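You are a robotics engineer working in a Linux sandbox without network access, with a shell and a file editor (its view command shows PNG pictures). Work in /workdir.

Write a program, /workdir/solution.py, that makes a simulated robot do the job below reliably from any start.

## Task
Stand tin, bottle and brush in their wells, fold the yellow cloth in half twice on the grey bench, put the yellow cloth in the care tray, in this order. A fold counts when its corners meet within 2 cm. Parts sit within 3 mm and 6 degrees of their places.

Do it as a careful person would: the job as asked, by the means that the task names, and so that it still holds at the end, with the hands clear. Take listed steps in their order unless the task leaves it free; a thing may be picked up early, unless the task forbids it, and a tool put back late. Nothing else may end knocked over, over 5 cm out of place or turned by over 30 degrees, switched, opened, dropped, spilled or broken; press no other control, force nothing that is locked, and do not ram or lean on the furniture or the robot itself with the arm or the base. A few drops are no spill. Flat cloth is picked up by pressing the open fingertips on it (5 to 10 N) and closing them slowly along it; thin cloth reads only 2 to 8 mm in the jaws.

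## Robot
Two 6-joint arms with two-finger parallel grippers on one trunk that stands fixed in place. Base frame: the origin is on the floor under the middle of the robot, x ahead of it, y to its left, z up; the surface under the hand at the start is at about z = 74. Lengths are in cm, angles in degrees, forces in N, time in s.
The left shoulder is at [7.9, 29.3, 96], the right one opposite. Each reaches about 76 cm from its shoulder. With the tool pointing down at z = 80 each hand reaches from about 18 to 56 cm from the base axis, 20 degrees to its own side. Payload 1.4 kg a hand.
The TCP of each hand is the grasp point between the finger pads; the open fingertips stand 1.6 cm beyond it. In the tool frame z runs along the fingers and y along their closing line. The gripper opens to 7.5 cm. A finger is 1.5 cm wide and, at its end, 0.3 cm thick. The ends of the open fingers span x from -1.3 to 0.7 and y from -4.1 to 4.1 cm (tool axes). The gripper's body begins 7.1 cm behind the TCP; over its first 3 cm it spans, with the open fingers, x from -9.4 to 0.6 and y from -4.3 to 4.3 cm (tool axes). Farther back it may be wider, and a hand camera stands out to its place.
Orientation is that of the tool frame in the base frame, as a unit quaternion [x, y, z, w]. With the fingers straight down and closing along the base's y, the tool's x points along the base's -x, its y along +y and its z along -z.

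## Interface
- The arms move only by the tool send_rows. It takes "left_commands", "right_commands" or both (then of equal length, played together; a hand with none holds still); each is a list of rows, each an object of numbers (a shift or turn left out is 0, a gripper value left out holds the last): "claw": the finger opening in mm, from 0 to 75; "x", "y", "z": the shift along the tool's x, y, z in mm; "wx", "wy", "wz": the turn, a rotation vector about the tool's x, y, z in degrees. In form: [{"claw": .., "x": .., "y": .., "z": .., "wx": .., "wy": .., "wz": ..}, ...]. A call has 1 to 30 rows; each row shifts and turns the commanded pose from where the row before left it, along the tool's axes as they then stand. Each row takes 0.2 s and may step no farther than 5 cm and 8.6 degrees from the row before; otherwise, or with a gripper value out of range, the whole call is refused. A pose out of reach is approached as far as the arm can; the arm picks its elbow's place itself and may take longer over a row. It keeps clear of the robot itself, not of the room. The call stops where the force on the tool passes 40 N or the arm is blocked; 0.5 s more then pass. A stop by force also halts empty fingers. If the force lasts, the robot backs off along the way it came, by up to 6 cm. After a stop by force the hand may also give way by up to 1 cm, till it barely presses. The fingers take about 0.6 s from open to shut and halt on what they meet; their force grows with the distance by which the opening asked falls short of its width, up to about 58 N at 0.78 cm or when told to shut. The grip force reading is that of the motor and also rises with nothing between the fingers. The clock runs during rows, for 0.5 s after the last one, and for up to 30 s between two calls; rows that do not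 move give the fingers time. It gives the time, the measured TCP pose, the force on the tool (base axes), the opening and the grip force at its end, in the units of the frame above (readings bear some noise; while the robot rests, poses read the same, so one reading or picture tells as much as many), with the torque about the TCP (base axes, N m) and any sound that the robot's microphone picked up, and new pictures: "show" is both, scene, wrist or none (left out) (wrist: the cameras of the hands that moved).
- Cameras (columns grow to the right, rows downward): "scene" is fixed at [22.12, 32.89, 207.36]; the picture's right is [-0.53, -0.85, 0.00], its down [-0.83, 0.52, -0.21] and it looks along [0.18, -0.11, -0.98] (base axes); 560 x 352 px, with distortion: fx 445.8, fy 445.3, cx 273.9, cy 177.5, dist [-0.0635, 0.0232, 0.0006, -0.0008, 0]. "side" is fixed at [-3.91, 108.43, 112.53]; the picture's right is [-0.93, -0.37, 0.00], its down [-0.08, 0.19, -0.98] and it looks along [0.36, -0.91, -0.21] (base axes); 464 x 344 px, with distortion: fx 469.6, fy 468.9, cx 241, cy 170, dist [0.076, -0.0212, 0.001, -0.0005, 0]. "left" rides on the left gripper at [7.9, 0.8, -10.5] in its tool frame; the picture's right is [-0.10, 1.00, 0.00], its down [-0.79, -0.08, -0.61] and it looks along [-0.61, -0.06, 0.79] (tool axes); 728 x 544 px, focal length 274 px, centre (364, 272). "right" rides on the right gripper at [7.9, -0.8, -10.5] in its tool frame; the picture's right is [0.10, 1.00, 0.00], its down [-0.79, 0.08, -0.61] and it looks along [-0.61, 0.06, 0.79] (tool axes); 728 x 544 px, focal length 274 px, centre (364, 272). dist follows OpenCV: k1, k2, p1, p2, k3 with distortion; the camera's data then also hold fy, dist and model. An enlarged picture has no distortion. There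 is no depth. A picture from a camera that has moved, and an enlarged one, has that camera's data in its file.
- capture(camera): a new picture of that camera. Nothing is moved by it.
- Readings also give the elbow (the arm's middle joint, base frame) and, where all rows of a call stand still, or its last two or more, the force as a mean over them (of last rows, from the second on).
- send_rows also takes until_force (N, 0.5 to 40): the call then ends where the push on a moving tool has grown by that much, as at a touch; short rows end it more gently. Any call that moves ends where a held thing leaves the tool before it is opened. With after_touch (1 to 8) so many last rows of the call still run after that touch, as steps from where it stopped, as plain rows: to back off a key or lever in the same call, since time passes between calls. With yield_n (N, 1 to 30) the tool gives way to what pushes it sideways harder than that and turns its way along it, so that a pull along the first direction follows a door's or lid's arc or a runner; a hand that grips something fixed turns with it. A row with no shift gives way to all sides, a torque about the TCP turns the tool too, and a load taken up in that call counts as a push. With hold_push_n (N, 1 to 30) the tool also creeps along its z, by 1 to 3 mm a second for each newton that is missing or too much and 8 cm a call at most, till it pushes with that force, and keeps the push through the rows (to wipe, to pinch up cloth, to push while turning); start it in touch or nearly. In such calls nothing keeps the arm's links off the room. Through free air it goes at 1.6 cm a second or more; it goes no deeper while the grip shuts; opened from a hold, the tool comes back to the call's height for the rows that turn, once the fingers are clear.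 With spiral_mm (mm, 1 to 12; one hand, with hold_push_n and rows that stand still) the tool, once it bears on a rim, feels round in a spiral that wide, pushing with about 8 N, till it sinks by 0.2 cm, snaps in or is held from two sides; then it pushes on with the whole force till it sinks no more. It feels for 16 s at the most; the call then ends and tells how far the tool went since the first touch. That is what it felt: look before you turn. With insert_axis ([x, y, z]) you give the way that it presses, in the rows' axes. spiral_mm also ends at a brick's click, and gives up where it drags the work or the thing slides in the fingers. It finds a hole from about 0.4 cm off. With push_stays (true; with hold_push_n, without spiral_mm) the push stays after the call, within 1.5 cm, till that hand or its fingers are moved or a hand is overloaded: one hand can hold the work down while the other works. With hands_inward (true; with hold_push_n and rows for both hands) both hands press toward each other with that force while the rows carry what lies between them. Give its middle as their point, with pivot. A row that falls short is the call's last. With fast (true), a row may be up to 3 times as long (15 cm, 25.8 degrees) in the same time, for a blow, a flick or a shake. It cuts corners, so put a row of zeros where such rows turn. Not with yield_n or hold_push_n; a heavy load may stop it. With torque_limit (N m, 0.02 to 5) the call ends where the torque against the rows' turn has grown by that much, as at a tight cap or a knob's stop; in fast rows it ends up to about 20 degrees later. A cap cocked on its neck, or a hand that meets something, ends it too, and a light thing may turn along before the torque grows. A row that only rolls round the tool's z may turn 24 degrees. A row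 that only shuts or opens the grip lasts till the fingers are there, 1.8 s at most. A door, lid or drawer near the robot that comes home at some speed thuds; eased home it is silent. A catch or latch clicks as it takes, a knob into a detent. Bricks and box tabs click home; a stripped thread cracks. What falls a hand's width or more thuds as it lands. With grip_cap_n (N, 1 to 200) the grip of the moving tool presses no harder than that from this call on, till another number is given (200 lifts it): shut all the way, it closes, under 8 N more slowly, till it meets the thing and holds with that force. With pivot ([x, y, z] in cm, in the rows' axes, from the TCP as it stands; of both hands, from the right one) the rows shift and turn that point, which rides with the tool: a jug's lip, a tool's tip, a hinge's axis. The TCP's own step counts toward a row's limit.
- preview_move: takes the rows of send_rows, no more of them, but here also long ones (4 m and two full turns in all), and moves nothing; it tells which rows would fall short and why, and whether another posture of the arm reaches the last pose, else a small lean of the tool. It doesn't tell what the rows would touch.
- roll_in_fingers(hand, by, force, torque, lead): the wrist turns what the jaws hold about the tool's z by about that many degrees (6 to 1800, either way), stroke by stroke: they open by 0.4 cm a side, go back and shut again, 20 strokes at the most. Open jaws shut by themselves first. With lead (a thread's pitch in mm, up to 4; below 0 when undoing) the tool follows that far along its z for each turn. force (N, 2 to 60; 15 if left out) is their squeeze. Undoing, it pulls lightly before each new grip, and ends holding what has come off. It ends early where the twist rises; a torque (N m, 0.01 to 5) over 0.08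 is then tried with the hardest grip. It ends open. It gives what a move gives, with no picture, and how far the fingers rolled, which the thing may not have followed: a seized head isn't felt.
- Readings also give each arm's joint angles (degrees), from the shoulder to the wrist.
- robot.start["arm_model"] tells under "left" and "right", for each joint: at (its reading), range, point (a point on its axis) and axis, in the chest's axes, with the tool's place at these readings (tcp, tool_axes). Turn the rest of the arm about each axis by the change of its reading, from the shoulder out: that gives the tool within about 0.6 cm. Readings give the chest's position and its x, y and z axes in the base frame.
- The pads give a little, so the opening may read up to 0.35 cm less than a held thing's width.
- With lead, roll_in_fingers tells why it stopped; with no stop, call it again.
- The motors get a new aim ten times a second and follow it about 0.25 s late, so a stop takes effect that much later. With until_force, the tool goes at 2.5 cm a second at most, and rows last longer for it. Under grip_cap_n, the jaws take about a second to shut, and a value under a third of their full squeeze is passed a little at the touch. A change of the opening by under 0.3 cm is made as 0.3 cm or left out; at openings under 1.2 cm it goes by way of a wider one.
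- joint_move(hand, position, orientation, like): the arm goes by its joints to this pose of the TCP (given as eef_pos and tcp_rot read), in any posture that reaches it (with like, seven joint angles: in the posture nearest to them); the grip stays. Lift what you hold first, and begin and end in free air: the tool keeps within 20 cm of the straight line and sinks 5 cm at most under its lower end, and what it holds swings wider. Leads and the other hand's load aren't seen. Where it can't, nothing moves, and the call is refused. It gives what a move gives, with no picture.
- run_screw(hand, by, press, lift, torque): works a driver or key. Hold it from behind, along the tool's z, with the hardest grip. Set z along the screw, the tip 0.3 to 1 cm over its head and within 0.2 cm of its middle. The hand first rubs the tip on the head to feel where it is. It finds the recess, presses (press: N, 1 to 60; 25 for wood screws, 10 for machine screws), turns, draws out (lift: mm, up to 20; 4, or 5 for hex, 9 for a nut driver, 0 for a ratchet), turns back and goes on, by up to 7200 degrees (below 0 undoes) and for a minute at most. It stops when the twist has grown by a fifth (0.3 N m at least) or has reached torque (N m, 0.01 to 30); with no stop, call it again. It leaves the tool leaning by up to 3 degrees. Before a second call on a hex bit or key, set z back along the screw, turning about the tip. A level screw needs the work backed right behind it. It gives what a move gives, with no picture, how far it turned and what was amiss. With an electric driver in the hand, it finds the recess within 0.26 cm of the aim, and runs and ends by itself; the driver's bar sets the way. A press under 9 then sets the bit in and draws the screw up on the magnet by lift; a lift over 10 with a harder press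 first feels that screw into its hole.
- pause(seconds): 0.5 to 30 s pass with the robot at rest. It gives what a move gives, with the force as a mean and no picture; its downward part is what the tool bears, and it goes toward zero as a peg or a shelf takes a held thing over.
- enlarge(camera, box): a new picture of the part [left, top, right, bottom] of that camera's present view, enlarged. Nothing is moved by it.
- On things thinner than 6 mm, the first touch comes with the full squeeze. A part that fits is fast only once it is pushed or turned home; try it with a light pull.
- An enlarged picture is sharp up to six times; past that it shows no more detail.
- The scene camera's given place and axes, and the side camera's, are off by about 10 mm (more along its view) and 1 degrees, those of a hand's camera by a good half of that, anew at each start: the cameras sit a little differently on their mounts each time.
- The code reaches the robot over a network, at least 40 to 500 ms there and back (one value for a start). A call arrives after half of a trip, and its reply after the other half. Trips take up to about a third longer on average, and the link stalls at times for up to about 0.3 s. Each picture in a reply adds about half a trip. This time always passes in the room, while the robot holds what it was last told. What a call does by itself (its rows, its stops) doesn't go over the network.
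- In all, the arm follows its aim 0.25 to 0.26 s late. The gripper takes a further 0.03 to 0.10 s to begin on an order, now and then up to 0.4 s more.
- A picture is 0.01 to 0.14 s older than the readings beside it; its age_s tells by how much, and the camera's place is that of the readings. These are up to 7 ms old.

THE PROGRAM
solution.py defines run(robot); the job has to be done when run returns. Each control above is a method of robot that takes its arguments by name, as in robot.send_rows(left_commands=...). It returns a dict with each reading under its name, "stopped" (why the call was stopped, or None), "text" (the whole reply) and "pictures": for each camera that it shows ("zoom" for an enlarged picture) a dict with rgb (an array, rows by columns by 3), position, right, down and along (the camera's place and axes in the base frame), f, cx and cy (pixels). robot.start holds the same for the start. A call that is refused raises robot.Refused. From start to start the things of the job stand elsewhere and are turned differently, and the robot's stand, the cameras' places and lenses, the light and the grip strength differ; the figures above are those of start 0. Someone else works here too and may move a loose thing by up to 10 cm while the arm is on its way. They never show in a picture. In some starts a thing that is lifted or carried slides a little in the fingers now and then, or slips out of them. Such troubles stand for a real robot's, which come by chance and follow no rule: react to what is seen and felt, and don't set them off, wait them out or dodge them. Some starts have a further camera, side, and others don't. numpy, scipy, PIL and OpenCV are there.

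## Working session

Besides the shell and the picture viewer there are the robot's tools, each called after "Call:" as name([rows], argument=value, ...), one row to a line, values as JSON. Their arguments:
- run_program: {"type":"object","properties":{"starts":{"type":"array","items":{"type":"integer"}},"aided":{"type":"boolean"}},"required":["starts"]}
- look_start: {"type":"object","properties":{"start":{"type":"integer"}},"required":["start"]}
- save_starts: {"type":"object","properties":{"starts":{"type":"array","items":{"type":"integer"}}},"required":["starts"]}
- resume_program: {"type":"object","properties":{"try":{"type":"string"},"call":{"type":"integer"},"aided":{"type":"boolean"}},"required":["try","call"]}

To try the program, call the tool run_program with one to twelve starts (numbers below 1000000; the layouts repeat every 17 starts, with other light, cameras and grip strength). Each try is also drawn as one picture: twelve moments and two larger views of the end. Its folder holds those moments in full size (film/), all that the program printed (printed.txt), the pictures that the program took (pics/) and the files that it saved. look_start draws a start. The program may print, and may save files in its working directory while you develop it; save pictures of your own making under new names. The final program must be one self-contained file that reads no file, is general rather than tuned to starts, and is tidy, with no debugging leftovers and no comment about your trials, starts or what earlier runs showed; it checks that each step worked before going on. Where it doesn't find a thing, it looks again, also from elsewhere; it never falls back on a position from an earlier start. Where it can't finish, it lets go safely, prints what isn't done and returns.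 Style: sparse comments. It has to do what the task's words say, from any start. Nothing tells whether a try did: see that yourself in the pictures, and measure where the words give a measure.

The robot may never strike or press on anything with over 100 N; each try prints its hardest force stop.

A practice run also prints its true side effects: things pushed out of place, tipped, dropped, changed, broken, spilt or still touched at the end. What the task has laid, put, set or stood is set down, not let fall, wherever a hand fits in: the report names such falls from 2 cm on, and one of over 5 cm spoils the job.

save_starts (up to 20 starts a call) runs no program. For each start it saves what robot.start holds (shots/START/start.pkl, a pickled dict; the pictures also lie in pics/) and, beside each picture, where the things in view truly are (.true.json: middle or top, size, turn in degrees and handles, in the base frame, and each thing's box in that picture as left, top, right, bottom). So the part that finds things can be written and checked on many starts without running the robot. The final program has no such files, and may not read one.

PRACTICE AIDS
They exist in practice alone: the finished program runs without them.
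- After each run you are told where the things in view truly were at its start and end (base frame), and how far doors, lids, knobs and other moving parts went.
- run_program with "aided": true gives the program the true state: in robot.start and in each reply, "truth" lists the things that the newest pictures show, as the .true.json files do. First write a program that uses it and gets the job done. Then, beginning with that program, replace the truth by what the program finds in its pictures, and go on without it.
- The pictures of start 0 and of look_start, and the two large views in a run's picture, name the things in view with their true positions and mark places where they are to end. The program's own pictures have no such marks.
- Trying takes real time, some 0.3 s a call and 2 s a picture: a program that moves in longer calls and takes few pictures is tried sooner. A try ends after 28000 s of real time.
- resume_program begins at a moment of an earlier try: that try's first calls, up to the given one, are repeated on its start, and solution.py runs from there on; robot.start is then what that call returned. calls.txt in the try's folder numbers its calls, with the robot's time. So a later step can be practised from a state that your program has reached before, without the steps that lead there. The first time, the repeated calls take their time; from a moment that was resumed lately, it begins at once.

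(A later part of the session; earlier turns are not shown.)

```bash
cd /workdir; cat src/i_folding.py
```

```text
# ---------------------------------------------------------------- handling the cloth

AHEAD, LEFT = np.eye(3)[:2]
CLOTH_HELD = 0.09


class Press:
    """Hands that bear on the bench with a steady force."""

    def __init__(self, rig, poses, force):
        self.rig, self.poses, self.force = rig, dict(poses), force
        rig.move({arm: [shifted(pose, 1.3 * UP)] for arm, pose in poses.items()})
        rig.settle(list(poses), 0.15, 0.5, 3)
        rig.move({arm: [shifted(pose, 0.2 * UP)] for arm, pose in poses.items()}, step=0.5, rest=2)
        self.aims = {arm: arm.aim for arm in poses}
        for _ in range(7):
            if all(abs(force - arm.force[2]) < 1.3 for arm in poses):
                break
            self.adjust(0.0)
            rig.play({arm: [aim] * 3 for arm, aim in self.aims.items()})

    def adjust(self, gain):
        """Corrects the force, and takes out a share of what the fingertips trail behind."""
        for arm, pose in self.poses.items():
            down = np.clip((self.force - arm.force[2]) / 14, -0.3, 0.35)
            # A leaning hand would skid forward as it is pressed down.
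            back = -1.6 * down * (arm.force[2] > 2.0) * pose[:3, 2]
            aside = (back + gain * (tip_of(pose) - tip_of(arm.pose))) * [1, 1, 0]
            self.aims[arm] = shifted(self.aims[arm], aside - down * UP)

    def glide(self, shifts, shares, openings=None):
        aims = {arm: [shifted(self.aims[arm], share * shift) for share in shares] for arm, shift in shifts.items()}
        for arm, shift in shifts.items():
            self.aims[arm], self.poses[arm] = aims[arm][-1], shifted(self.poses[arm], shares[-1] * shift)
        self.rig.play(aims, None if openings is None else dict.fromkeys(aims, openings))

    def anchor(self):
        self.poses = {arm: tip_pose(tip_of(arm.pose), pose[:3, :3]) for arm, pose in self.poses.items()}

    def shut(self, inward):
        """Closes the fingers slowly: the inner ones stay, and the outer ones sweep in."""
        self.anchor()
        openings = np.arange(max(arm.opening for arm in inward) - 0.35, 1.25, -0.35)
        for first in range(0, len(openings), 5):
            part = list(openings[first:first + 5])
            self.adjust(0.7)
            self.glide({arm: 0.175 * (way - abs(self.poses[arm][2, 1]) * UP) for arm, way in inward.items()},
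                       range(1, len(part) + 1), openings=part)
        self.adjust(0.7)
        self.rig.play({arm: [aim] * 4 for arm, aim in self.aims.items()}, dict.fromkeys(inward, [0]), grip_cap_n=200)

    def rise(self, height):
        self.anchor()
        for arm, pose in self.poses.items():
            arm.goal = arm.as_read(pose)
        self.rig.move({arm: [shifted(pose, height * UP)] for arm, pose in self.poses.items()}, step=0.8)


def hover(rig, poses, height, opening):
    """Brings empty hands above these poses."""
    for arm, pose in poses.items():
        change = change_of(arm.pose[:3, 3], pose @ inverse(arm.pose))
        if norm(change[3:5]) > 12 or norm(change[:3]) > 50:
            if tip_of(arm.pose)[2] < BENCH + 7:
                rig.move({arm: [raised(arm, arm.pose, 9)]})
            rig.jump(arm, raised(arm, pose, max(height, 14)))
    rig.move({arm: [raised(arm, pose, height)] for arm, pose in poses.items()}, opening=opening)


def look_at(rig, arm, points, yaw=0.0, lowest=14):
    """Looks down on these points from as close by as shows them all."""
    middle, ahead = on_bench(np.mean(points, 0)), np.r_[heading(yaw), 0]
    inward = unit(on_bench(arm.foot) - middle)
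    for height, lean, short, back in itertools.product(range(lowest, 30, 3), range(0, 31, 10), (0, 4, 8, 12), range(0, 21, 2)):
        pose = tip_pose(middle + height * UP - back * ahead + short * inward, pointing(yaw, lean))
        right, down, along = apply(inverse(pose @ arm.camera_on_tool), points).T
        if (np.abs(right) < 1.25 * along).all() and (np.abs(down + 0.35 * along) < 0.6 * along).all() and arm.reaches(pose):
            hover(rig, {arm: pose}, height, 0)
            return rig.look(arm)
    raise Unfinished("the %s hand cannot look at the cloth" % arm.name)


def see_sheet(rig, arm, middle, length, width, within=3.0, ahead=0.0):
    """Finds the cloth near a place from above, as a sheet of about this size."""
    for spare in (3, 5, 9):
        corners = np.mgrid[-1:2:2, -1:2:2, 0:1].reshape(3, -1).T * [width / 2 + spare, length / 2 + spare, 0]
        for outline in cloth_patches(look_at(rig, arm, apply(flat(*middle[:2], ahead), corners), ahead), 0.4)[:1]:
            sheet = Sheet(outline, ahead)
            if sheet.measures(length, width, within):
                return sheet
            middle = sheet.middle
    raise Unfinished("the cloth was not seen lying as it should")


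def find_edge(rig, guess, outward, doubt, yaw):
    """A point on the bench's edge near a guess, seen by the left hand from afar and then from close by."""
    along = np.cross(UP, outward)
    for turned, height in ((0, 14), (15, 20), (-15, 17)):
        edge = bench_edge(look_at(rig, rig.left, [guess - doubt * outward, guess + doubt * outward], yaw + turned, height),
                          guess - 14 * along, guess + 14 * along, doubt)
        if edge:
            point = edge[0]
            close = bench_edge(look_at(rig, rig.left, [np.maximum(point, (26, 0, 0))], yaw, 5), point - 10 * along, point + 10 * along, 3.5)
            return (close or edge)[0]
    raise Unfinished("the bench's edge was not found")


def find_cloth(rig):
    """The open cloth, from the scene camera or else from the left hand."""
    for arm in rig.arms:
        park(rig, arm)
    for attempt in range(3):
        if attempt < 2:
            view = rig.overview(on_bench([48, 22]), 42 + 15 * attempt)
        else:
            view = look_at(rig, rig.left, [on_bench([20, 22]), on_bench([70, 22])])
        for sheet in map(Sheet, cloth_patches(view)):
            if sheet.length > 20 and sheet.measures(sheet.width, sheet.length, 4):
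                return sheet
    raise Unfinished("the cloth was not found lying open")


def slide_cloth(rig, sheet, place):
    """Slides the open cloth by its near corners until the middle of its near edge is at this place."""
    starts, ends, poses = {}, {}, {}
    for arm, corner in zip(rig.arms, sheet.corners):
        starts[arm] = corner + 2.5 * (sheet.far + arm.side * sheet.right)
        ends[arm] = place + 2.5 * AHEAD + arm.side * (norm(sheet.corners[0] - sheet.corners[1]) / 2 - 2.3) * LEFT
        farther = max(starts[arm], ends[arm], key=lambda point: norm(point - arm.foot))
        rotation = carried(arm, pointing(arm.toward(starts[arm]), 10), farther)[:3, :3]
        poses[arm] = carried(arm, rotation, starts[arm])
    hover(rig, poses, 3, 0)
    press = Press(rig, poses, 4)
    count = int(max(norm(ends[arm] - starts[arm]) for arm in rig.arms) / 4) + 1
    for step in range(count + 1):
        press.adjust(0.5)
        press.glide({arm: (ends[arm] - starts[arm]) / count * (step < count) for arm in rig.arms}, (0.25, 0.5, 0.75, 1, 1))
    press.rise(6)


def scoop_pose(arm, edge, inward, yaw, depth, thickness, leans):
    """One fingertip on the bench just outside an edge of the cloth, and the other this deep on the cloth."""
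    middle = on_bench(edge, thickness / 2) + (depth - 0.7) / 2 * inward
    tilt = turn(np.degrees(thickness / (depth + 0.7)) * np.cross(inward, UP))
    for margin, lean in itertools.product((1.0, 0.4), leans):
        pose = tip_pose(middle, tilt @ pointing(yaw, lean))
        if all(arm.reaches(shifted(pose, ahead * inward + height * UP), margin) for ahead in (0, 2) for height in (-0.5, 4)):
            return pose
    raise Unfinished("the cloth is out of the %s arm's reach" % arm.name)


def let_cloth_go(rig, inward, opening=4.0):
    """Opens the outer fingers, which lays the held edge out flat, and lifts the hands."""
    openings = [1.3] + list(np.arange(1.8, opening + 0.1, 0.5))
    widths = openings + openings[-1:] * 3
    rig.play({arm: [shifted(arm.aim, -width / 2 * way) for width in widths] for arm, way in inward.items()},
             dict.fromkeys(inward, openings))
    paths = {}
    for arm, way in inward.items():
        pose = shifted(arm.as_true(arm.goal, arm.errors), -opening / 2 * way)
        arm.goal, paths[arm] = arm.as_read(pose), [raised(arm, shifted(pose, -1.5 * way), 8)]
    rig.move(paths, step=1.0)


# ---------------------------------------------------------------- the first fold

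CORNER_INSET, CORNER_DEPTH, HEM, ASIDE, STRETCH = 2.3, 3.7, {"left": 4.0, "right": 3.6}, 0.1, 0.3
EXTRA, LOW = 0.7, 1.0


def take_corners(rig, corners):
    """Pinches up the cloth's near corners with hands that face each other. Returns their poses, or None."""
    def scoops():
        across = unit(corners[rig.left] - corners[rig.right])
        inward = np.cross(across, UP)
        return inward, {arm: scoop_pose(arm, corner - arm.side * CORNER_INSET * across, inward, bearing(-arm.side * across),
                                        CORNER_DEPTH, 0.12, (10, 15, 20, 25, 30, 35, 5, 0)) for arm, corner in corners.items()}

    inward, poses = scoops()
    hover(rig, poses, 5, CORNER_DEPTH + 0.7)
    for arm in rig.arms:
        outward = unit(arm.side * np.cross(UP, inward) - inward)
        corners[arm] = cloth_corner(rig.look(arm), corners[arm], outward, 5)
        if corners[arm] is None:
            return None
    inward, poses = scoops()
    press = Press(rig, poses, 7)
    press.shut(dict.fromkeys(rig.arms, inward))
    press.rise(4)
    if min(arm.opening for arm in rig.arms) > CLOTH_HELD:
        return press.poses
    rig.move({arm: [shifted(pose, 1.2 * UP)] for arm, pose in press.poses.items()})
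    let_cloth_go(rig, dict.fromkeys(rig.arms, inward))
    return None


def lay_in_two(rig, poses, place, size):
    """Lets the cloth hang, lays its lower half from this place on, and brings the held half back over it."""
    line = tip_of(poses[rig.left]) - tip_of(poses[rig.right])
    span, drop = norm(line[:2]), size - 3.0
    rotations = {arm: turn([0, 0, 90 - bearing(line)]) @ pose[:3, :3] for arm, pose in poses.items()}

    def follow(points, way, path, **options):
        rig.move({arm: [carried(arm, rotations[arm], points[arm] + out * way + height * UP) for out, height in path]
                  for arm in rig.arms}, **options)

    points = {arm: place + arm.side * span / 2 * LEFT for arm in rig.arms}
    rig.move({arm: [raised(arm, shifted(pose, 5 * AHEAD), 15)] for arm, pose in poses.items()}, step=1.5, rest=0)
    follow(points, AHEAD, [(6, 26), (0, drop + 2.5)], step=1.5, rest=6)
    follow(points, AHEAD, [(2, drop - 0.2), (6.5, drop - 3), (17.5 + EXTRA, drop - 13.5 - EXTRA)], step=1.2, rest=0)
    corners = {arm: place + arm.side * size / 2 * LEFT for arm in rig.arms}
    way, seen = AHEAD, set()
    for stop, radius in (((10 + EXTRA, 10.5 - EXTRA / 2), 7), ((5, 6.8), 3)):
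        follow(points, way, [stop], step=1.0)
        for arm in rig.arms:
            corner = cloth_corner(rig.look(arm), corners[arm], unit(arm.side * LEFT - AHEAD), radius if arm in seen else 7)
            if corner is not None:
                corners[arm] = corner
                seen.add(arm)
        across, middle = unit(corners[rig.left] - corners[rig.right]), sum(corners.values()) / 2
        way = np.cross(across, UP)
        points = {arm: middle + (arm.side * (span + STRETCH) / 2 + ASIDE) * across + HEM[arm.name] * way for arm in rig.arms}
    if len(seen) < 2 or min(arm.opening for arm in rig.arms) < CLOTH_HELD:
        follow(points, AHEAD, [(15, 11), (drop - 5, 4), (drop - 2.5, 1.8)], step=1.2)
        let_cloth_go(rig, dict.fromkeys(rig.arms, -AHEAD))
        return None
    follow(points, way, [(2.5, max(4.3, LOW + 1.7)), (0.5, LOW + 0.6), (0, LOW)], step=1.0)
    rig.settle(rig.arms, 0.15, 1.0, 2)
    let_cloth_go(rig, dict.fromkeys(rig.arms, way))
    return middle + size / 4 * way


def fold_once(rig, place):
    """Folds the open cloth so that its edges meet at this place. Returns the strip."""
    for attempt in range(4):
        sheet = find_cloth(rig)
        for slack in (1, 1.3):
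            if norm(sheet.corners[:2].mean(0) - place) > 3 * slack or abs(bearing(sheet.far)) > 5 * slack:
                slide_cloth(rig, sheet, place)
                sheet = find_cloth(rig)
        size = (sheet.length + sheet.width) / 2
        poses = take_corners(rig, dict(zip(rig.arms, sheet.corners)))
        middle = None if poses is None else lay_in_two(rig, poses, place, size)
        if middle is not None:
            park(rig, rig.right)
            return see_sheet(rig, rig.left, middle, size, size / 2)
    raise Unfinished("the cloth could not be folded once")


# ---------------------------------------------------------------- the second fold

END_INSET, END_DEPTH, END_HEM, END_ASIDE, DRAG_HEIGHT = 4.5, 4.2, 2.8, -0.6, 7.0


def take_edge(rig, arm, corner, along, inward, inset, depth, thickness, force, pin=None):
    """Pinches up all layers of an edge, this far along it from a corner. Returns whether they are held."""
    def scoop():
        return scoop_pose(arm, corner + inset * along, inward, bearing(along), depth, thickness, range(0, 41, 5))

    hover(rig, {arm: scoop()}, 4, depth + 0.7)
    rig.settle([arm], 0.2, 0.7, 2)
    view = rig.look(arm)
    seen = cloth_corner(view, corner, -unit(inward + along), 3, 0.3)
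    corner = corner if seen is None else seen
    point = corner + inset * along
    side = fit_side(cloth_outline(view, 0.3), point - 4 * along, point + 4 * along, 2)
    if side:
        corner = corner + crossing(side, (point, inward)) - point
    elif seen is None:
        return False
    if pin is not None:
        hover(rig, {rig.left: pin}, 4, 0)
        pinning = Press(rig, {rig.left: pin}, 6)
    press = Press(rig, {arm: scoop()}, force)
    press.shut({arm: inward})
    if pin is not None:
        pinning.rise(10)
    press.rise(3)
    if arm.opening < CLOTH_HELD:
        let_cloth_go(rig, {arm: inward})
        return False
    return True


def carry_end(rig, point, way, path, **options):
    """Takes the strip's held end through places that lie so far along a way from a point, and so high."""
    rotation = pointing(bearing(way) + 90)
    rig.move({rig.left: [carried(rig.left, rotation, point + out * way + height * UP) for out, height in path]}, **options)
    if rig.left.opening < CLOTH_HELD:
        raise Unfinished("the cloth slipped out of the left hand")


def turn_strip_over(rig, strip, edge, corner):
    """Hangs the strip beside the bench and draws it back over the edge, until its free end is at this corner."""
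    way, drop = -LEFT, strip.length - END_DEPTH + 0.5
    end = corner + END_INSET * AHEAD + (END_HEM + drop - 4) * way
    # The strip trails askew behind a hand that holds it off its middle.
    brink = crossing((end, way - (strip.width / 2 - END_INSET) / 44 * AHEAD), (edge, AHEAD))
    carry_end(rig, brink, way, [(-3, drop - 6), (-4, drop + 3), (-10, drop + 3), (-10, 12)], step=2.0, rest=2)
    carry_end(rig, brink, way, [(0, 8), (12, DRAG_HEIGHT), (26, DRAG_HEIGHT)], step=1.5, rest=0)
    carry_end(rig, end, way, [(0, DRAG_HEIGHT)], step=1.5, rest=2)


def find_free_end(rig, corner):
    """Brings the held end back toward the free end. Returns that end's near corner and the way from it, or None."""
    way = -LEFT
    for stop, radius in (((15, 11.5), 10), ((8, 9.5), 5), ((4, 6.3), 3)):
        along = np.cross(UP, way)
        carry_end(rig, corner + END_INSET * along + END_HEM * way, way, [stop], step=1.2)
        view = rig.look(rig.left)
        seen = cloth_corner(view, corner, -unit(way + along), radius, 0.3)
        if seen is not None:
            corner = seen
            side = fit_side(cloth_outline(view, 0.3), corner + 0.5 * along, corner + 14 * along, 2.5)
            way = np.cross(side[1], UP) if side and radius > 3 else way
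    return None if seen is None else (corner, way)


def lay_in_four(rig, strip, edge, place):
    """Lays the held end of the strip on its free end, near this place. Returns the stack's middle and the way to its crease."""
    arm = rig.left
    for attempt in range(3):
        carry_end(rig, on_bench(tip_of(arm.pose)), -LEFT, [(0, 7)], step=1.2, rest=0)
        turn_strip_over(rig, strip, edge, place)
        free_end = find_free_end(rig, place)
        if free_end:
            break
    else:
        raise Unfinished("the strip's free end would not lie flat")
    corner, way = free_end
    along = np.cross(UP, way)
    carry_end(rig, corner + (END_INSET + END_ASIDE) * along + END_HEM * way, way, [(2.2, 4.5), (0.5, 2.9), (0, 2.1)], step=1.0)
    rig.settle([arm], 0.15, 1.0, 2)
    let_cloth_go(rig, {arm: way}, 4.5)
    return corner + strip.width / 2 * (way + along), way


def fold_again(rig, strip, place):
    """Folds the strip so that the cloth's corners meet near this place. Returns the stack."""
    edge = find_edge(rig, on_bench([strip.middle[0], 52]), LEFT, 14, 0)
    for attempt in range(4):
        if take_edge(rig, rig.left, strip.corners[0], strip.far, strip.right, END_INSET, END_DEPTH, 0.35, 12):
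            middle, way = lay_in_four(rig, strip, edge, place)
            return see_sheet(rig, rig.left, middle, strip.width, strip.width, ahead=bearing(way) + 90)
        strip = see_sheet(rig, rig.left, strip.middle, strip.length, strip.width)
    raise Unfinished("the strip's end could not be picked up")


# ---------------------------------------------------------------- laying the cloth in the tray

CREASE_DEPTH, TOW_HEIGHT = 3.4, 5.0
THICK, PIN = 0.4, False


def lay_in_tray(rig, stack):
    """Tows the stack by its crease over the tray's rim, and lays it down in the bay."""
    arm = rig.right
    park(rig, rig.left)
    for attempt in range(3):
        stack = see_sheet(rig, arm, stack.middle, stack.length, stack.width, ahead=bearing(stack.far))
        pin = carried(rig.left, pointing(-80, 30), stack.corners[0] + 3.5 * (stack.right + stack.far) + 0.4 * UP) if PIN else None
        if take_edge(rig, arm, stack.corners[1], stack.far, -stack.right, stack.width / 2, CREASE_DEPTH, THICK, 9, pin):
            break
    else:
        raise Unfinished("the folded cloth could not be picked up")
    way = -rig.tray[:3, 1]
    rotation = turn([0, 0, bearing(way) - bearing(stack.right)]) @ arm.pose[:3, :3]
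    end = apply(rig.tray, [CLOTH_BAY[0] + 0.7, CLOTH_BAY[1], TRAY_FLOOR]) + (stack.length / 2 - 1.8) * way
    rig.move({arm: [raised(arm, shifted(arm.pose, stack.right), TOW_HEIGHT + 0.5)]}, step=1.2, rest=0)
    path = [(15, TOW_HEIGHT), (4, 5), (1.5, 3.5), (0, 1.8)]
    if TOW_HEIGHT > 14:
        path = [(23, TOW_HEIGHT), (23, 14.5), (17, 12), (10, 8)] + path[1:]
    rig.move({arm: [carried(arm, rotation, end - back * way + height * UP) for back, height in path]}, step=1.2)
    rig.settle([arm], 0.2, 1.0, 2)
    rig.grip([arm], [1.5, 3, 4, 4])
    rig.move({arm: [raised(arm, shifted(arm.pose, 0.5 * way), 14)]}, step=1.2)


def is_in_tray(rig):
    middle = apply(rig.tray, np.r_[CLOTH_BAY, 0])
    view = look_at(rig, rig.right, apply(flat(*middle[:2]), np.mgrid[-11:12:22, -11:12:22, 0:1].reshape(3, -1).T))
    tray = tray_in(rig, view)
    outline = apply(inverse(rig.tray if tray is None else tray), cloth_outline(view, 1.2))
    return len(outline) > 100 and (np.abs(outline[:, :2] - CLOTH_BAY) < 11).all()


def folding_corner(rig):
    """The near right corner of the free part of the bench, between the robot and the tray."""
    near = find_edge(rig, on_bench([27, 22]), -AHEAD, 12, -70)[0]
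    rim = apply(rig.tray, rectangle(TRAY_HALF, 2)[0] @ np.eye(3)[:2])[:, 1].max()
    return on_bench([max(near + 5, 30), max(rim + 4, -3)])
```

Call:
run_program(starts=[0,1,2,3,4,5,6,7,8,9,10,11], aided=true)

```text
start 0: the program ran to its end; ended at 259 s after 193 calls; force stops 0; side effects: none; picture: runs/047_start0/film.png
truly, at the start (base frame, cm): green wax tin middle [28.4, 0.7, 75.2], turned -108.0 degrees; wooden polishing brush middle [29.3, -17.4, 75.4], turned 47.0 degrees; leather cream bottle middle [30.2, -25.4, 77.4], turned -87.0 degrees; yellow cloth middle [41.6, 27.6, 74.1], its own corners [[28.5, 45.5, 74.1], [23.9, 15.6, 74.1], [53.9, 10.4, 74.1], [58.4, 40.3, 74.1]], 100% lying open; grey bench top [63.8, 0.3, 74.0], turned -90.0 degrees; care tray top [47.5, -7.0, 74.6], turned -90.0 degrees; wooden care tray middle [47.5, -14.2, 75.2], turned -90.0 degrees
truly, at the end (base frame, cm): green wax tin middle [28.4, 0.7, 75.2], turned -108.0 degrees; wooden polishing brush middle [29.3, -17.4, 75.4], turned 47.0 degrees; leather cream bottle middle [30.2, -25.4, 77.4], turned -87.0 degrees; yellow cloth middle [47.4, -8.6, 75.2], its own corners [[39.2, -2.6, 74.7], [42.1, -1.1, 74.7], [40.5, -0.6, 74.7], [40.2, -1.6, 74.8]], 28% lying open; grey bench top [63.8, 0.3, 74.0], turned -90.0 degrees; care tray top [47.5, -7.0, 74.6], turned -90.0 degrees; wooden care tray middle [47.5, -14.2, 75.2], turned -90.0 degrees

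start 1: the program ran to its end; ended at 282 s after 200 calls; force stops 0; side effects: none; picture: runs/047_start1/film.png
truly, at the start (base frame, cm): green wax tin middle [38.7, -9.0, 75.2], turned -86.0 degrees; wooden polishing brush middle [40.3, -30.0, 75.4], turned 2.0 degrees; leather cream bottle middle [38.3, -39.3, 77.4], turned -66.0 degrees; yellow cloth middle [53.2, 15.3, 74.1], its own corners [[37.3, 30.7, 74.1], [37.8, 0.5, 74.1], [68.2, 0.4, 74.1], [67.6, 30.7, 74.1]], 100% lying open; grey bench top [73.7, -9.7, 74.0], turned -90.0 degrees; care tray top [57.5, -17.0, 74.6], turned -90.0 degrees; wooden care tray middle [57.5, -24.2, 75.2], turned -90.0 degrees
truly, at the end (base frame, cm): green wax tin middle [38.7, -9.0, 75.2], turned -86.0 degrees; wooden polishing brush middle [40.3, -30.0, 75.4], turned 2.0 degrees; leather cream bottle middle [38.3, -39.3, 77.4], turned -66.0 degrees; yellow cloth middle [58.5, -18.2, 75.1], its own corners [[50.3, -12.3, 74.7], [53.1, -10.9, 74.7], [53.0, -8.8, 74.7], [51.3, -11.1, 75.5]], 30% lying open; grey bench top [73.7, -9.7, 74.0], turned -90.0 degrees; care tray top [57.5, -17.0, 74.6], turned -90.0 degrees; glue brush middle [14.2, 70.6, 76.3], turned -170.0 degrees; white charger middle [27.7, 81.8, 86.6], turned -90.0 degrees; glue-caked board middle [-8.3, 79.6, 77.0], turned -179.0 degrees; wooden care tray middle [57.5, -24.2, 75.2], turned -90.0 degrees

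start 2: the program ran to its end; ended at 338 s after 214 calls; force stops 0; side effects: none; picture: runs/047_start2/film.png
truly, at the start (base frame, cm): green wax tin middle [35.9, -5.9, 75.2], turned -87.0 degrees; wooden polishing brush middle [34.9, -18.1, 75.4], turned 150.0 degrees; leather cream bottle middle [33.8, -34.1, 77.4], turned -108.0 degrees; yellow cloth middle [53.1, 21.5, 74.1], its own corners [[38.0, 37.8, 74.1], [36.9, 7.5, 74.1], [67.3, 5.8, 74.1], [68.4, 36.1, 74.1]], 100% lying open; grey bench top [68.7, -4.7, 74.0], turned -90.0 degrees; care tray top [52.5, -12.0, 74.6], turned -90.0 degrees; wooden care tray middle [52.5, -19.2, 75.2], turned -90.0 degrees
truly, at the end (base frame, cm): green wax tin middle [35.9, -5.9, 75.2], turned -87.0 degrees; wooden polishing brush middle [34.9, -18.1, 75.4], turned 150.0 degrees; leather cream bottle middle [33.8, -34.1, 77.4], turned -108.0 degrees; yellow cloth middle [52.9, -12.1, 75.2], its own corners [[44.9, -5.6, 75.2], [45.3, -5.6, 74.8], [44.7, -5.5, 75.0], [46.0, -5.6, 75.0]], 27% lying open; grey bench top [68.7, -4.7, 74.0], turned -90.0 degrees; care tray top [52.5, -12.0, 74.6], turned -90.0 degrees; glue brush middle [9.2, 75.6, 76.3], turned -170.0 degrees; white charger middle [22.7, 86.8, 86.6], turned -90.0 degrees; wooden care tray middle [52.5, -19.2, 75.2], turned -90.0 degrees
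truly, parts that move: brown mailer right front ear turns from 90 (shut) to 0 (open) degrees: -0 at the start, -0 to -0 on the way, -0 at the end; brown mailer front wall turns from 90 (shut) to 0 (open) degrees: 0 at the start, 0 to 0 on the way, 0 at the end; brown mailer right outer wall turns from 90 (shut) to 0 (open) degrees: -0 at the start, -0 to -0 on the way, -0 at the end

start 3: the program ran to its end; ended at 320 s after 214 calls; force stops 0; side effects: none; picture: runs/047_start3/film.png
truly, at the start (base frame, cm): green wax tin middle [37.1, -15.5, 75.2], turned -101.0 degrees; wooden polishing brush middle [39.1, -28.6, 75.4], turned -126.0 degrees; leather cream bottle middle [42.6, -36.1, 77.4], turned -73.0 degrees; yellow cloth middle [54.0, 18.8, 74.1], its own corners [[37.0, 33.1, 74.1], [39.7, 2.9, 74.1], [70.0, 5.0, 74.1], [67.3, 35.2, 74.1]], 100% lying open; grey bench top [73.7, -9.7, 74.0], turned -90.0 degrees; care tray top [57.5, -17.0, 74.6], turned -90.0 degrees; wooden care tray middle [57.5, -24.2, 75.2], turned -90.0 degrees
truly, at the end (base frame, cm): green wax tin middle [37.1, -15.5, 75.2], turned -101.0 degrees; wooden polishing brush middle [39.1, -28.6, 75.4], turned -126.0 degrees; leather cream bottle middle [42.6, -36.1, 77.4], turned -73.0 degrees; yellow cloth middle [57.3, -18.5, 75.2], its own corners [[48.6, -12.2, 74.7], [49.9, -11.5, 74.9], [50.1, -11.3, 75.0], [51.1, -11.6, 75.1]], 27% lying open; grey bench top [73.7, -9.7, 74.0], turned -90.0 degrees; care tray top [57.5, -17.0, 74.6], turned -90.0 degrees; glue brush middle [14.2, 70.6, 76.3], turned -170.0 degrees; white charger middle [27.7, 81.8, 86.6], turned -90.0 degrees; crusted glue pot middle [-8.1, 79.6, 81.3], turned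 180.0 degrees; glue-caked board middle [-8.3, 79.6, 77.0], turned -179.0 degrees; wooden care tray middle [57.5, -24.2, 75.2], turned -90.0 degrees

start 4: the program ran to its end; ended at 332 s after 210 calls; force stops 0; side effects: none; picture: runs/047_start4/film.png
truly, at the start (base frame, cm): green wax tin middle [39.8, -11.7, 75.2], turned -80.0 degrees; wooden polishing brush middle [40.3, -25.4, 75.4], turned -136.0 degrees; leather cream bottle middle [42.4, -36.7, 77.4], turned -73.0 degrees; yellow cloth middle [53.2, 19.4, 74.1], its own corners [[37.5, 35.1, 74.1], [37.6, 4.8, 74.1], [67.9, 4.3, 74.1], [67.9, 34.5, 74.1]], 100% lying open; grey bench top [73.7, -9.7, 74.0], turned -90.0 degrees; care tray top [57.5, -17.0, 74.6], turned -90.0 degrees; wooden care tray middle [57.5, -24.2, 75.2], turned -90.0 degrees
truly, at the end (base frame, cm): green wax tin middle [39.8, -11.7, 75.2], turned -80.0 degrees; wooden polishing brush middle [40.3, -25.4, 75.4], turned -136.0 degrees; leather cream bottle middle [42.4, -36.7, 77.4], turned -73.0 degrees; yellow cloth middle [59.8, -17.2, 75.2], its own corners [[51.5, -10.7, 74.7], [55.8, -8.5, 74.8], [54.2, -8.4, 74.7], [53.8, -9.0, 74.8]], 28% lying open; grey bench top [73.7, -9.7, 74.0], turned -90.0 degrees; care tray top [57.5, -17.0, 74.6], turned -90.0 degrees; glue brush middle [14.2, 70.6, 76.3], turned -170.0 degrees; white charger middle [27.7, 81.8, 86.6], turned -90.0 degrees; crusted glue pot middle [-8.1, 79.6, 81.3], turned 180.0 degrees; wooden care tray middle [57.5, -24.2, 75.2], turned -90.0 degrees; glue-caked board middle [-8.3, 79.6, 77.0], turned -179.0 degrees

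start 5: the program ran to its end; ended at 265 s after 197 calls; force stops 0; side effects: none; picture: runs/047_start5/film.png
truly, at the start (base frame, cm): green wax tin middle [39.3, -16.3, 75.2], turned -105.0 degrees; wooden polishing brush middle [40.0, -29.9, 75.4], turned 47.0 degrees; leather cream bottle middle [40.9, -39.4, 77.4], turned -84.0 degrees; yellow cloth middle [54.2, 11.4, 74.1], its own corners [[38.5, 27.0, 74.1], [38.6, -3.2, 74.1], [69.0, -3.7, 74.1], [68.9, 26.6, 74.1]], 100% lying open; grey bench top [73.7, -9.7, 74.0], turned -90.0 degrees; care tray top [57.5, -17.0, 74.6], turned -90.0 degrees
truly, at the end (base frame, cm): green wax tin middle [39.3, -16.3, 75.2], turned -105.0 degrees; wooden polishing brush middle [40.0, -29.9, 75.4], turned 47.0 degrees; leather cream bottle middle [40.9, -39.4, 77.4], turned -84.0 degrees; yellow cloth middle [58.2, -17.8, 75.2], its own corners [[50.3, -10.8, 74.7], [53.2, -10.8, 74.7], [51.8, -9.7, 74.8], [51.5, -10.1, 75.2]], 27% lying open; grey bench top [73.7, -9.7, 74.0], turned -90.0 degrees; care tray top [57.5, -17.0, 74.6], turned -90.0 degrees; glue brush middle [14.2, 70.6, 76.3], turned -170.0 degrees; white charger middle [27.7, 81.8, 86.6], turned -90.0 degrees; crusted glue pot middle [-8.1, 79.6, 81.3], turned 180.0 degrees; glue-caked board middle [-8.3, 79.6, 77.0], turned -179.0 degrees

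start 6: the program ran to its end; ended at 298 s after 201 calls; force stops 0; side effects: none; picture: runs/047_start6/film.png
truly, at the start (base frame, cm): green wax tin middle [35.3, -5.2, 75.2], turned -113.0 degrees; wooden polishing brush middle [34.1, -18.5, 75.4], turned -114.0 degrees; leather cream bottle middle [36.0, -28.0, 77.4], turned -86.0 degrees; yellow cloth middle [53.0, 25.0, 74.1], its own corners [[33.6, 35.8, 74.1], [42.0, 6.7, 74.1], [71.3, 14.5, 74.1], [63.0, 43.6, 74.1]], 100% lying open; grey bench top [68.8, 0.3, 74.0], turned -90.0 degrees; care tray top [52.5, -7.0, 74.6], turned -90.0 degrees; wooden care tray middle [52.5, -14.2, 75.2], turned -90.0 degrees
truly, at the end (base frame, cm): green wax tin middle [35.3, -5.2, 75.2], turned -113.0 degrees; wooden polishing brush middle [34.1, -18.5, 75.4], turned -114.0 degrees; leather cream bottle middle [36.0, -28.0, 77.4], turned -86.0 degrees; yellow cloth middle [52.2, -9.0, 75.2], its own corners [[45.5, -1.5, 75.1], [44.5, -3.1, 74.7], [44.9, -2.7, 74.8], [46.3, -1.1, 74.7]], 26% lying open; grey bench top [68.8, 0.3, 74.0], turned -90.0 degrees; care tray top [52.5, -7.0, 74.6], turned -90.0 degrees

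start 7: the program ran to its end; ended at 267 s after 199 calls; force stops 0; side effects: none; picture: runs/047_start7/film.png
truly, at the start (base frame, cm): green wax tin middle [39.6, -16.5, 75.2], turned -90.0 degrees; wooden polishing brush middle [39.1, -28.1, 75.4], turned 129.0 degrees; leather cream bottle middle [39.2, -36.9, 77.4], turned -101.0 degrees; yellow cloth middle [55.9, 14.1, 74.1], its own corners [[36.8, 25.4, 74.1], [44.4, -3.9, 74.1], [74.0, 3.2, 74.1], [66.4, 32.5, 74.1]], 100% lying open; grey bench top [73.7, -9.7, 74.0], turned -90.0 degrees; care tray top [57.5, -17.0, 74.6], turned -90.0 degrees
truly, at the end (base frame, cm): green wax tin middle [39.6, -16.5, 75.2], turned -90.0 degrees; wooden polishing brush middle [39.1, -28.1, 75.4], turned 129.0 degrees; leather cream bottle middle [39.2, -36.9, 77.4], turned -101.0 degrees; yellow cloth middle [58.0, -18.2, 75.2], its own corners [[51.2, -10.2, 75.0], [52.1, -11.3, 74.7], [51.6, -9.6, 74.7], [52.3, -10.3, 75.2]], 27% lying open; grey bench top [73.7, -9.7, 74.0], turned -90.0 degrees; care tray top [57.5, -17.0, 74.6], turned -90.0 degrees; glue brush middle [14.2, 70.6, 76.3], turned -170.0 degrees; white charger middle [27.7, 81.8, 86.6], turned -90.0 degrees; crusted glue pot middle [-8.1, 79.6, 81.3], turned 180.0 degrees; glue-caked board middle [-8.3, 79.6, 77.0], turned -179.0 degrees; wooden care tray middle [57.5, -24.2, 75.2], turned -90.0 degrees

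start 8: the program ran to its end; ended at 289 s after 180 calls; force stops 0; side effects: none; picture: runs/047_start8/film.png
truly, at the start (base frame, cm): green wax tin middle [38.9, -13.2, 75.2], turned -73.0 degrees; wooden polishing brush middle [37.7, -28.7, 75.4], turned -7.0 degrees; leather cream bottle middle [41.9, -38.1, 77.4], turned -104.0 degrees; yellow cloth middle [50.4, 15.3, 74.1], its own corners [[33.3, 29.5, 74.1], [36.2, -0.6, 74.1], [66.5, 1.6, 74.1], [63.7, 31.7, 74.1]], 100% lying open; grey bench top [73.7, -9.7, 74.0], turned -90.0 degrees; care tray top [57.5, -17.0, 74.6], turned -90.0 degrees; wooden care tray middle [57.5, -24.2, 75.2], turned -90.0 degrees
truly, at the end (base frame, cm): green wax tin middle [38.9, -13.2, 75.2], turned -73.0 degrees; wooden polishing brush middle [37.7, -28.7, 75.4], turned -7.0 degrees; leather cream bottle middle [41.9, -38.1, 77.4], turned -104.0 degrees; yellow cloth middle [58.5, -17.6, 75.2], its own corners [[51.3, -10.6, 74.9], [51.6, -11.4, 74.7], [51.1, -10.9, 74.8], [57.1, -14.7, 74.9]], 25% lying open; grey bench top [73.7, -9.7, 74.0], turned -90.0 degrees; care tray top [57.5, -17.0, 74.6], turned -90.0 degrees

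start 9: the program ran to its end; ended at 323 s after 197 calls; force stops 0; side effects: none; picture: runs/047_start9/film.png
truly, at the start (base frame, cm): green wax tin middle [27.8, -16.7, 75.2], turned -108.0 degrees; wooden polishing brush middle [30.3, -30.4, 75.4], turned 147.0 degrees; leather cream bottle middle [28.3, -40.7, 77.4], turned -88.0 degrees; yellow cloth middle [46.8, 11.5, 74.1], its own corners [[34.3, 29.8, 74.1], [28.7, 0.1, 74.1], [58.5, -6.1, 74.1], [64.0, 23.6, 74.1]], 100% lying open; grey bench top [63.7, -14.7, 74.0], turned -90.0 degrees; care tray top [47.5, -22.0, 74.6], turned -90.0 degrees; wooden care tray middle [47.5, -29.2, 75.2], turned -90.0 degrees
truly, at the end (base frame, cm): green wax tin middle [27.8, -16.7, 75.2], turned -108.0 degrees; wooden polishing brush middle [30.3, -30.4, 75.4], turned 147.0 degrees; leather cream bottle middle [28.3, -40.7, 77.4], turned -88.0 degrees; yellow cloth middle [47.7, -23.2, 75.1], its own corners [[39.3, -17.4, 74.9], [39.4, -17.2, 74.7], [39.5, -17.2, 74.9], [41.5, -16.3, 75.0]], 26% lying open; grey bench top [63.7, -14.7, 74.0], turned -90.0 degrees; care tray top [47.5, -22.0, 74.6], turned -90.0 degrees; glue brush middle [4.2, 65.6, 76.3], turned -170.0 degrees; wooden care tray middle [47.5, -29.2, 75.2], turned -90.0 degrees; crusted glue pot middle [-18.1, 74.6, 81.3], turned 180.0 degrees; glue-caked board middle [-18.3, 74.6, 77.0], turned -179.0 degrees; thread spool middle [15.4, 93.3, 79.6], turned 180.0 degrees

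start 10: the program ran to its end; ended at 322 s after 212 calls; force stops 0; side effects: none; picture: runs/047_start10/film.png
truly, at the start (base frame, cm): green wax tin middle [32.2, -11.1, 75.2], turned -94.0 degrees; wooden polishing brush middle [33.9, -24.1, 75.4], turned 65.0 degrees; leather cream bottle middle [33.9, -32.2, 77.4], turned -118.0 degrees; yellow cloth middle [47.7, 21.5, 74.1], its own corners [[38.1, 41.4, 74.1], [28.2, 12.8, 74.1], [56.7, 2.4, 74.1], [66.6, 31.0, 74.1]], 100% lying open; grey bench top [68.7, -4.7, 74.0], turned -90.0 degrees; care tray top [52.5, -12.0, 74.6], turned -90.0 degrees; wooden care tray middle [52.5, -19.2, 75.2], turned -90.0 degrees
truly, at the end (base frame, cm): green wax tin middle [32.2, -11.1, 75.2], turned -94.0 degrees; wooden polishing brush middle [33.9, -24.1, 75.4], turned 65.0 degrees; leather cream bottle middle [33.9, -32.2, 77.4], turned -118.0 degrees; yellow cloth middle [53.4, -11.7, 75.1], its own corners [[44.8, -6.3, 74.7], [45.7, -5.5, 74.7], [45.7, -5.2, 74.9], [47.0, -3.6, 75.0]], 27% lying open; grey bench top [68.7, -4.7, 74.0], turned -90.0 degrees; care tray top [52.5, -12.0, 74.6], turned -90.0 degrees; wooden care tray middle [52.5, -19.2, 75.2], turned -90.0 degrees
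truly, parts that move: brown mailer front wall turns from 90 (shut) to 0 (open) degrees: 0 at the start, 0 to 0 on the way, 0 at the end

start 11: the program ran to its end; ended at 312 s after 208 calls; force stops 0; side effects: none; picture: runs/047_start11/film.png
truly, at the start (base frame, cm): green wax tin middle [40.8, -14.8, 75.2], turned -110.0 degrees; wooden polishing brush middle [39.9, -28.7, 75.4], turned -38.0 degrees; leather cream bottle middle [39.5, -38.2, 77.4], turned -64.0 degrees; yellow cloth middle [56.2, 13.7, 74.1], its own corners [[39.7, 28.5, 74.1], [41.4, -1.7, 74.1], [71.8, -0.5, 74.1], [70.0, 29.7, 74.1]], 100% lying open; grey bench top [73.7, -9.7, 74.0], turned -90.0 degrees; care tray top [57.5, -17.0, 74.6], turned -90.0 degrees; wooden care tray middle [57.5, -24.2, 75.2], turned -90.0 degrees
truly, at the end (base frame, cm): green wax tin middle [38.2, -21.1, 75.2], turned -104.0 degrees; wooden polishing brush middle [39.9, -28.7, 75.4], turned -38.0 degrees; leather cream bottle middle [39.5, -38.2, 77.4], turned -64.0 degrees; yellow cloth middle [58.2, -17.6, 75.4], its own corners [[49.5, -12.4, 74.7], [53.3, -10.0, 74.7], [52.0, -10.6, 74.9], [52.7, -10.4, 75.0]], 23% lying open; grey bench top [73.7, -9.7, 74.0], turned -90.0 degrees; care tray top [57.5, -17.0, 74.6], turned -90.0 degrees; glue brush middle [14.2, 70.6, 76.3], turned -170.0 degrees; white charger middle [27.7, 81.8, 86.6], turned -90.0 degrees; crusted glue pot middle [-8.1, 79.6, 81.3], turned 180.0 degrees; glue-caked board middle [-8.3, 79.6, 77.0], turned -179.0 degrees; wooden care tray middle [57.5, -24.2, 75.2], turned -90.0 degrees
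```

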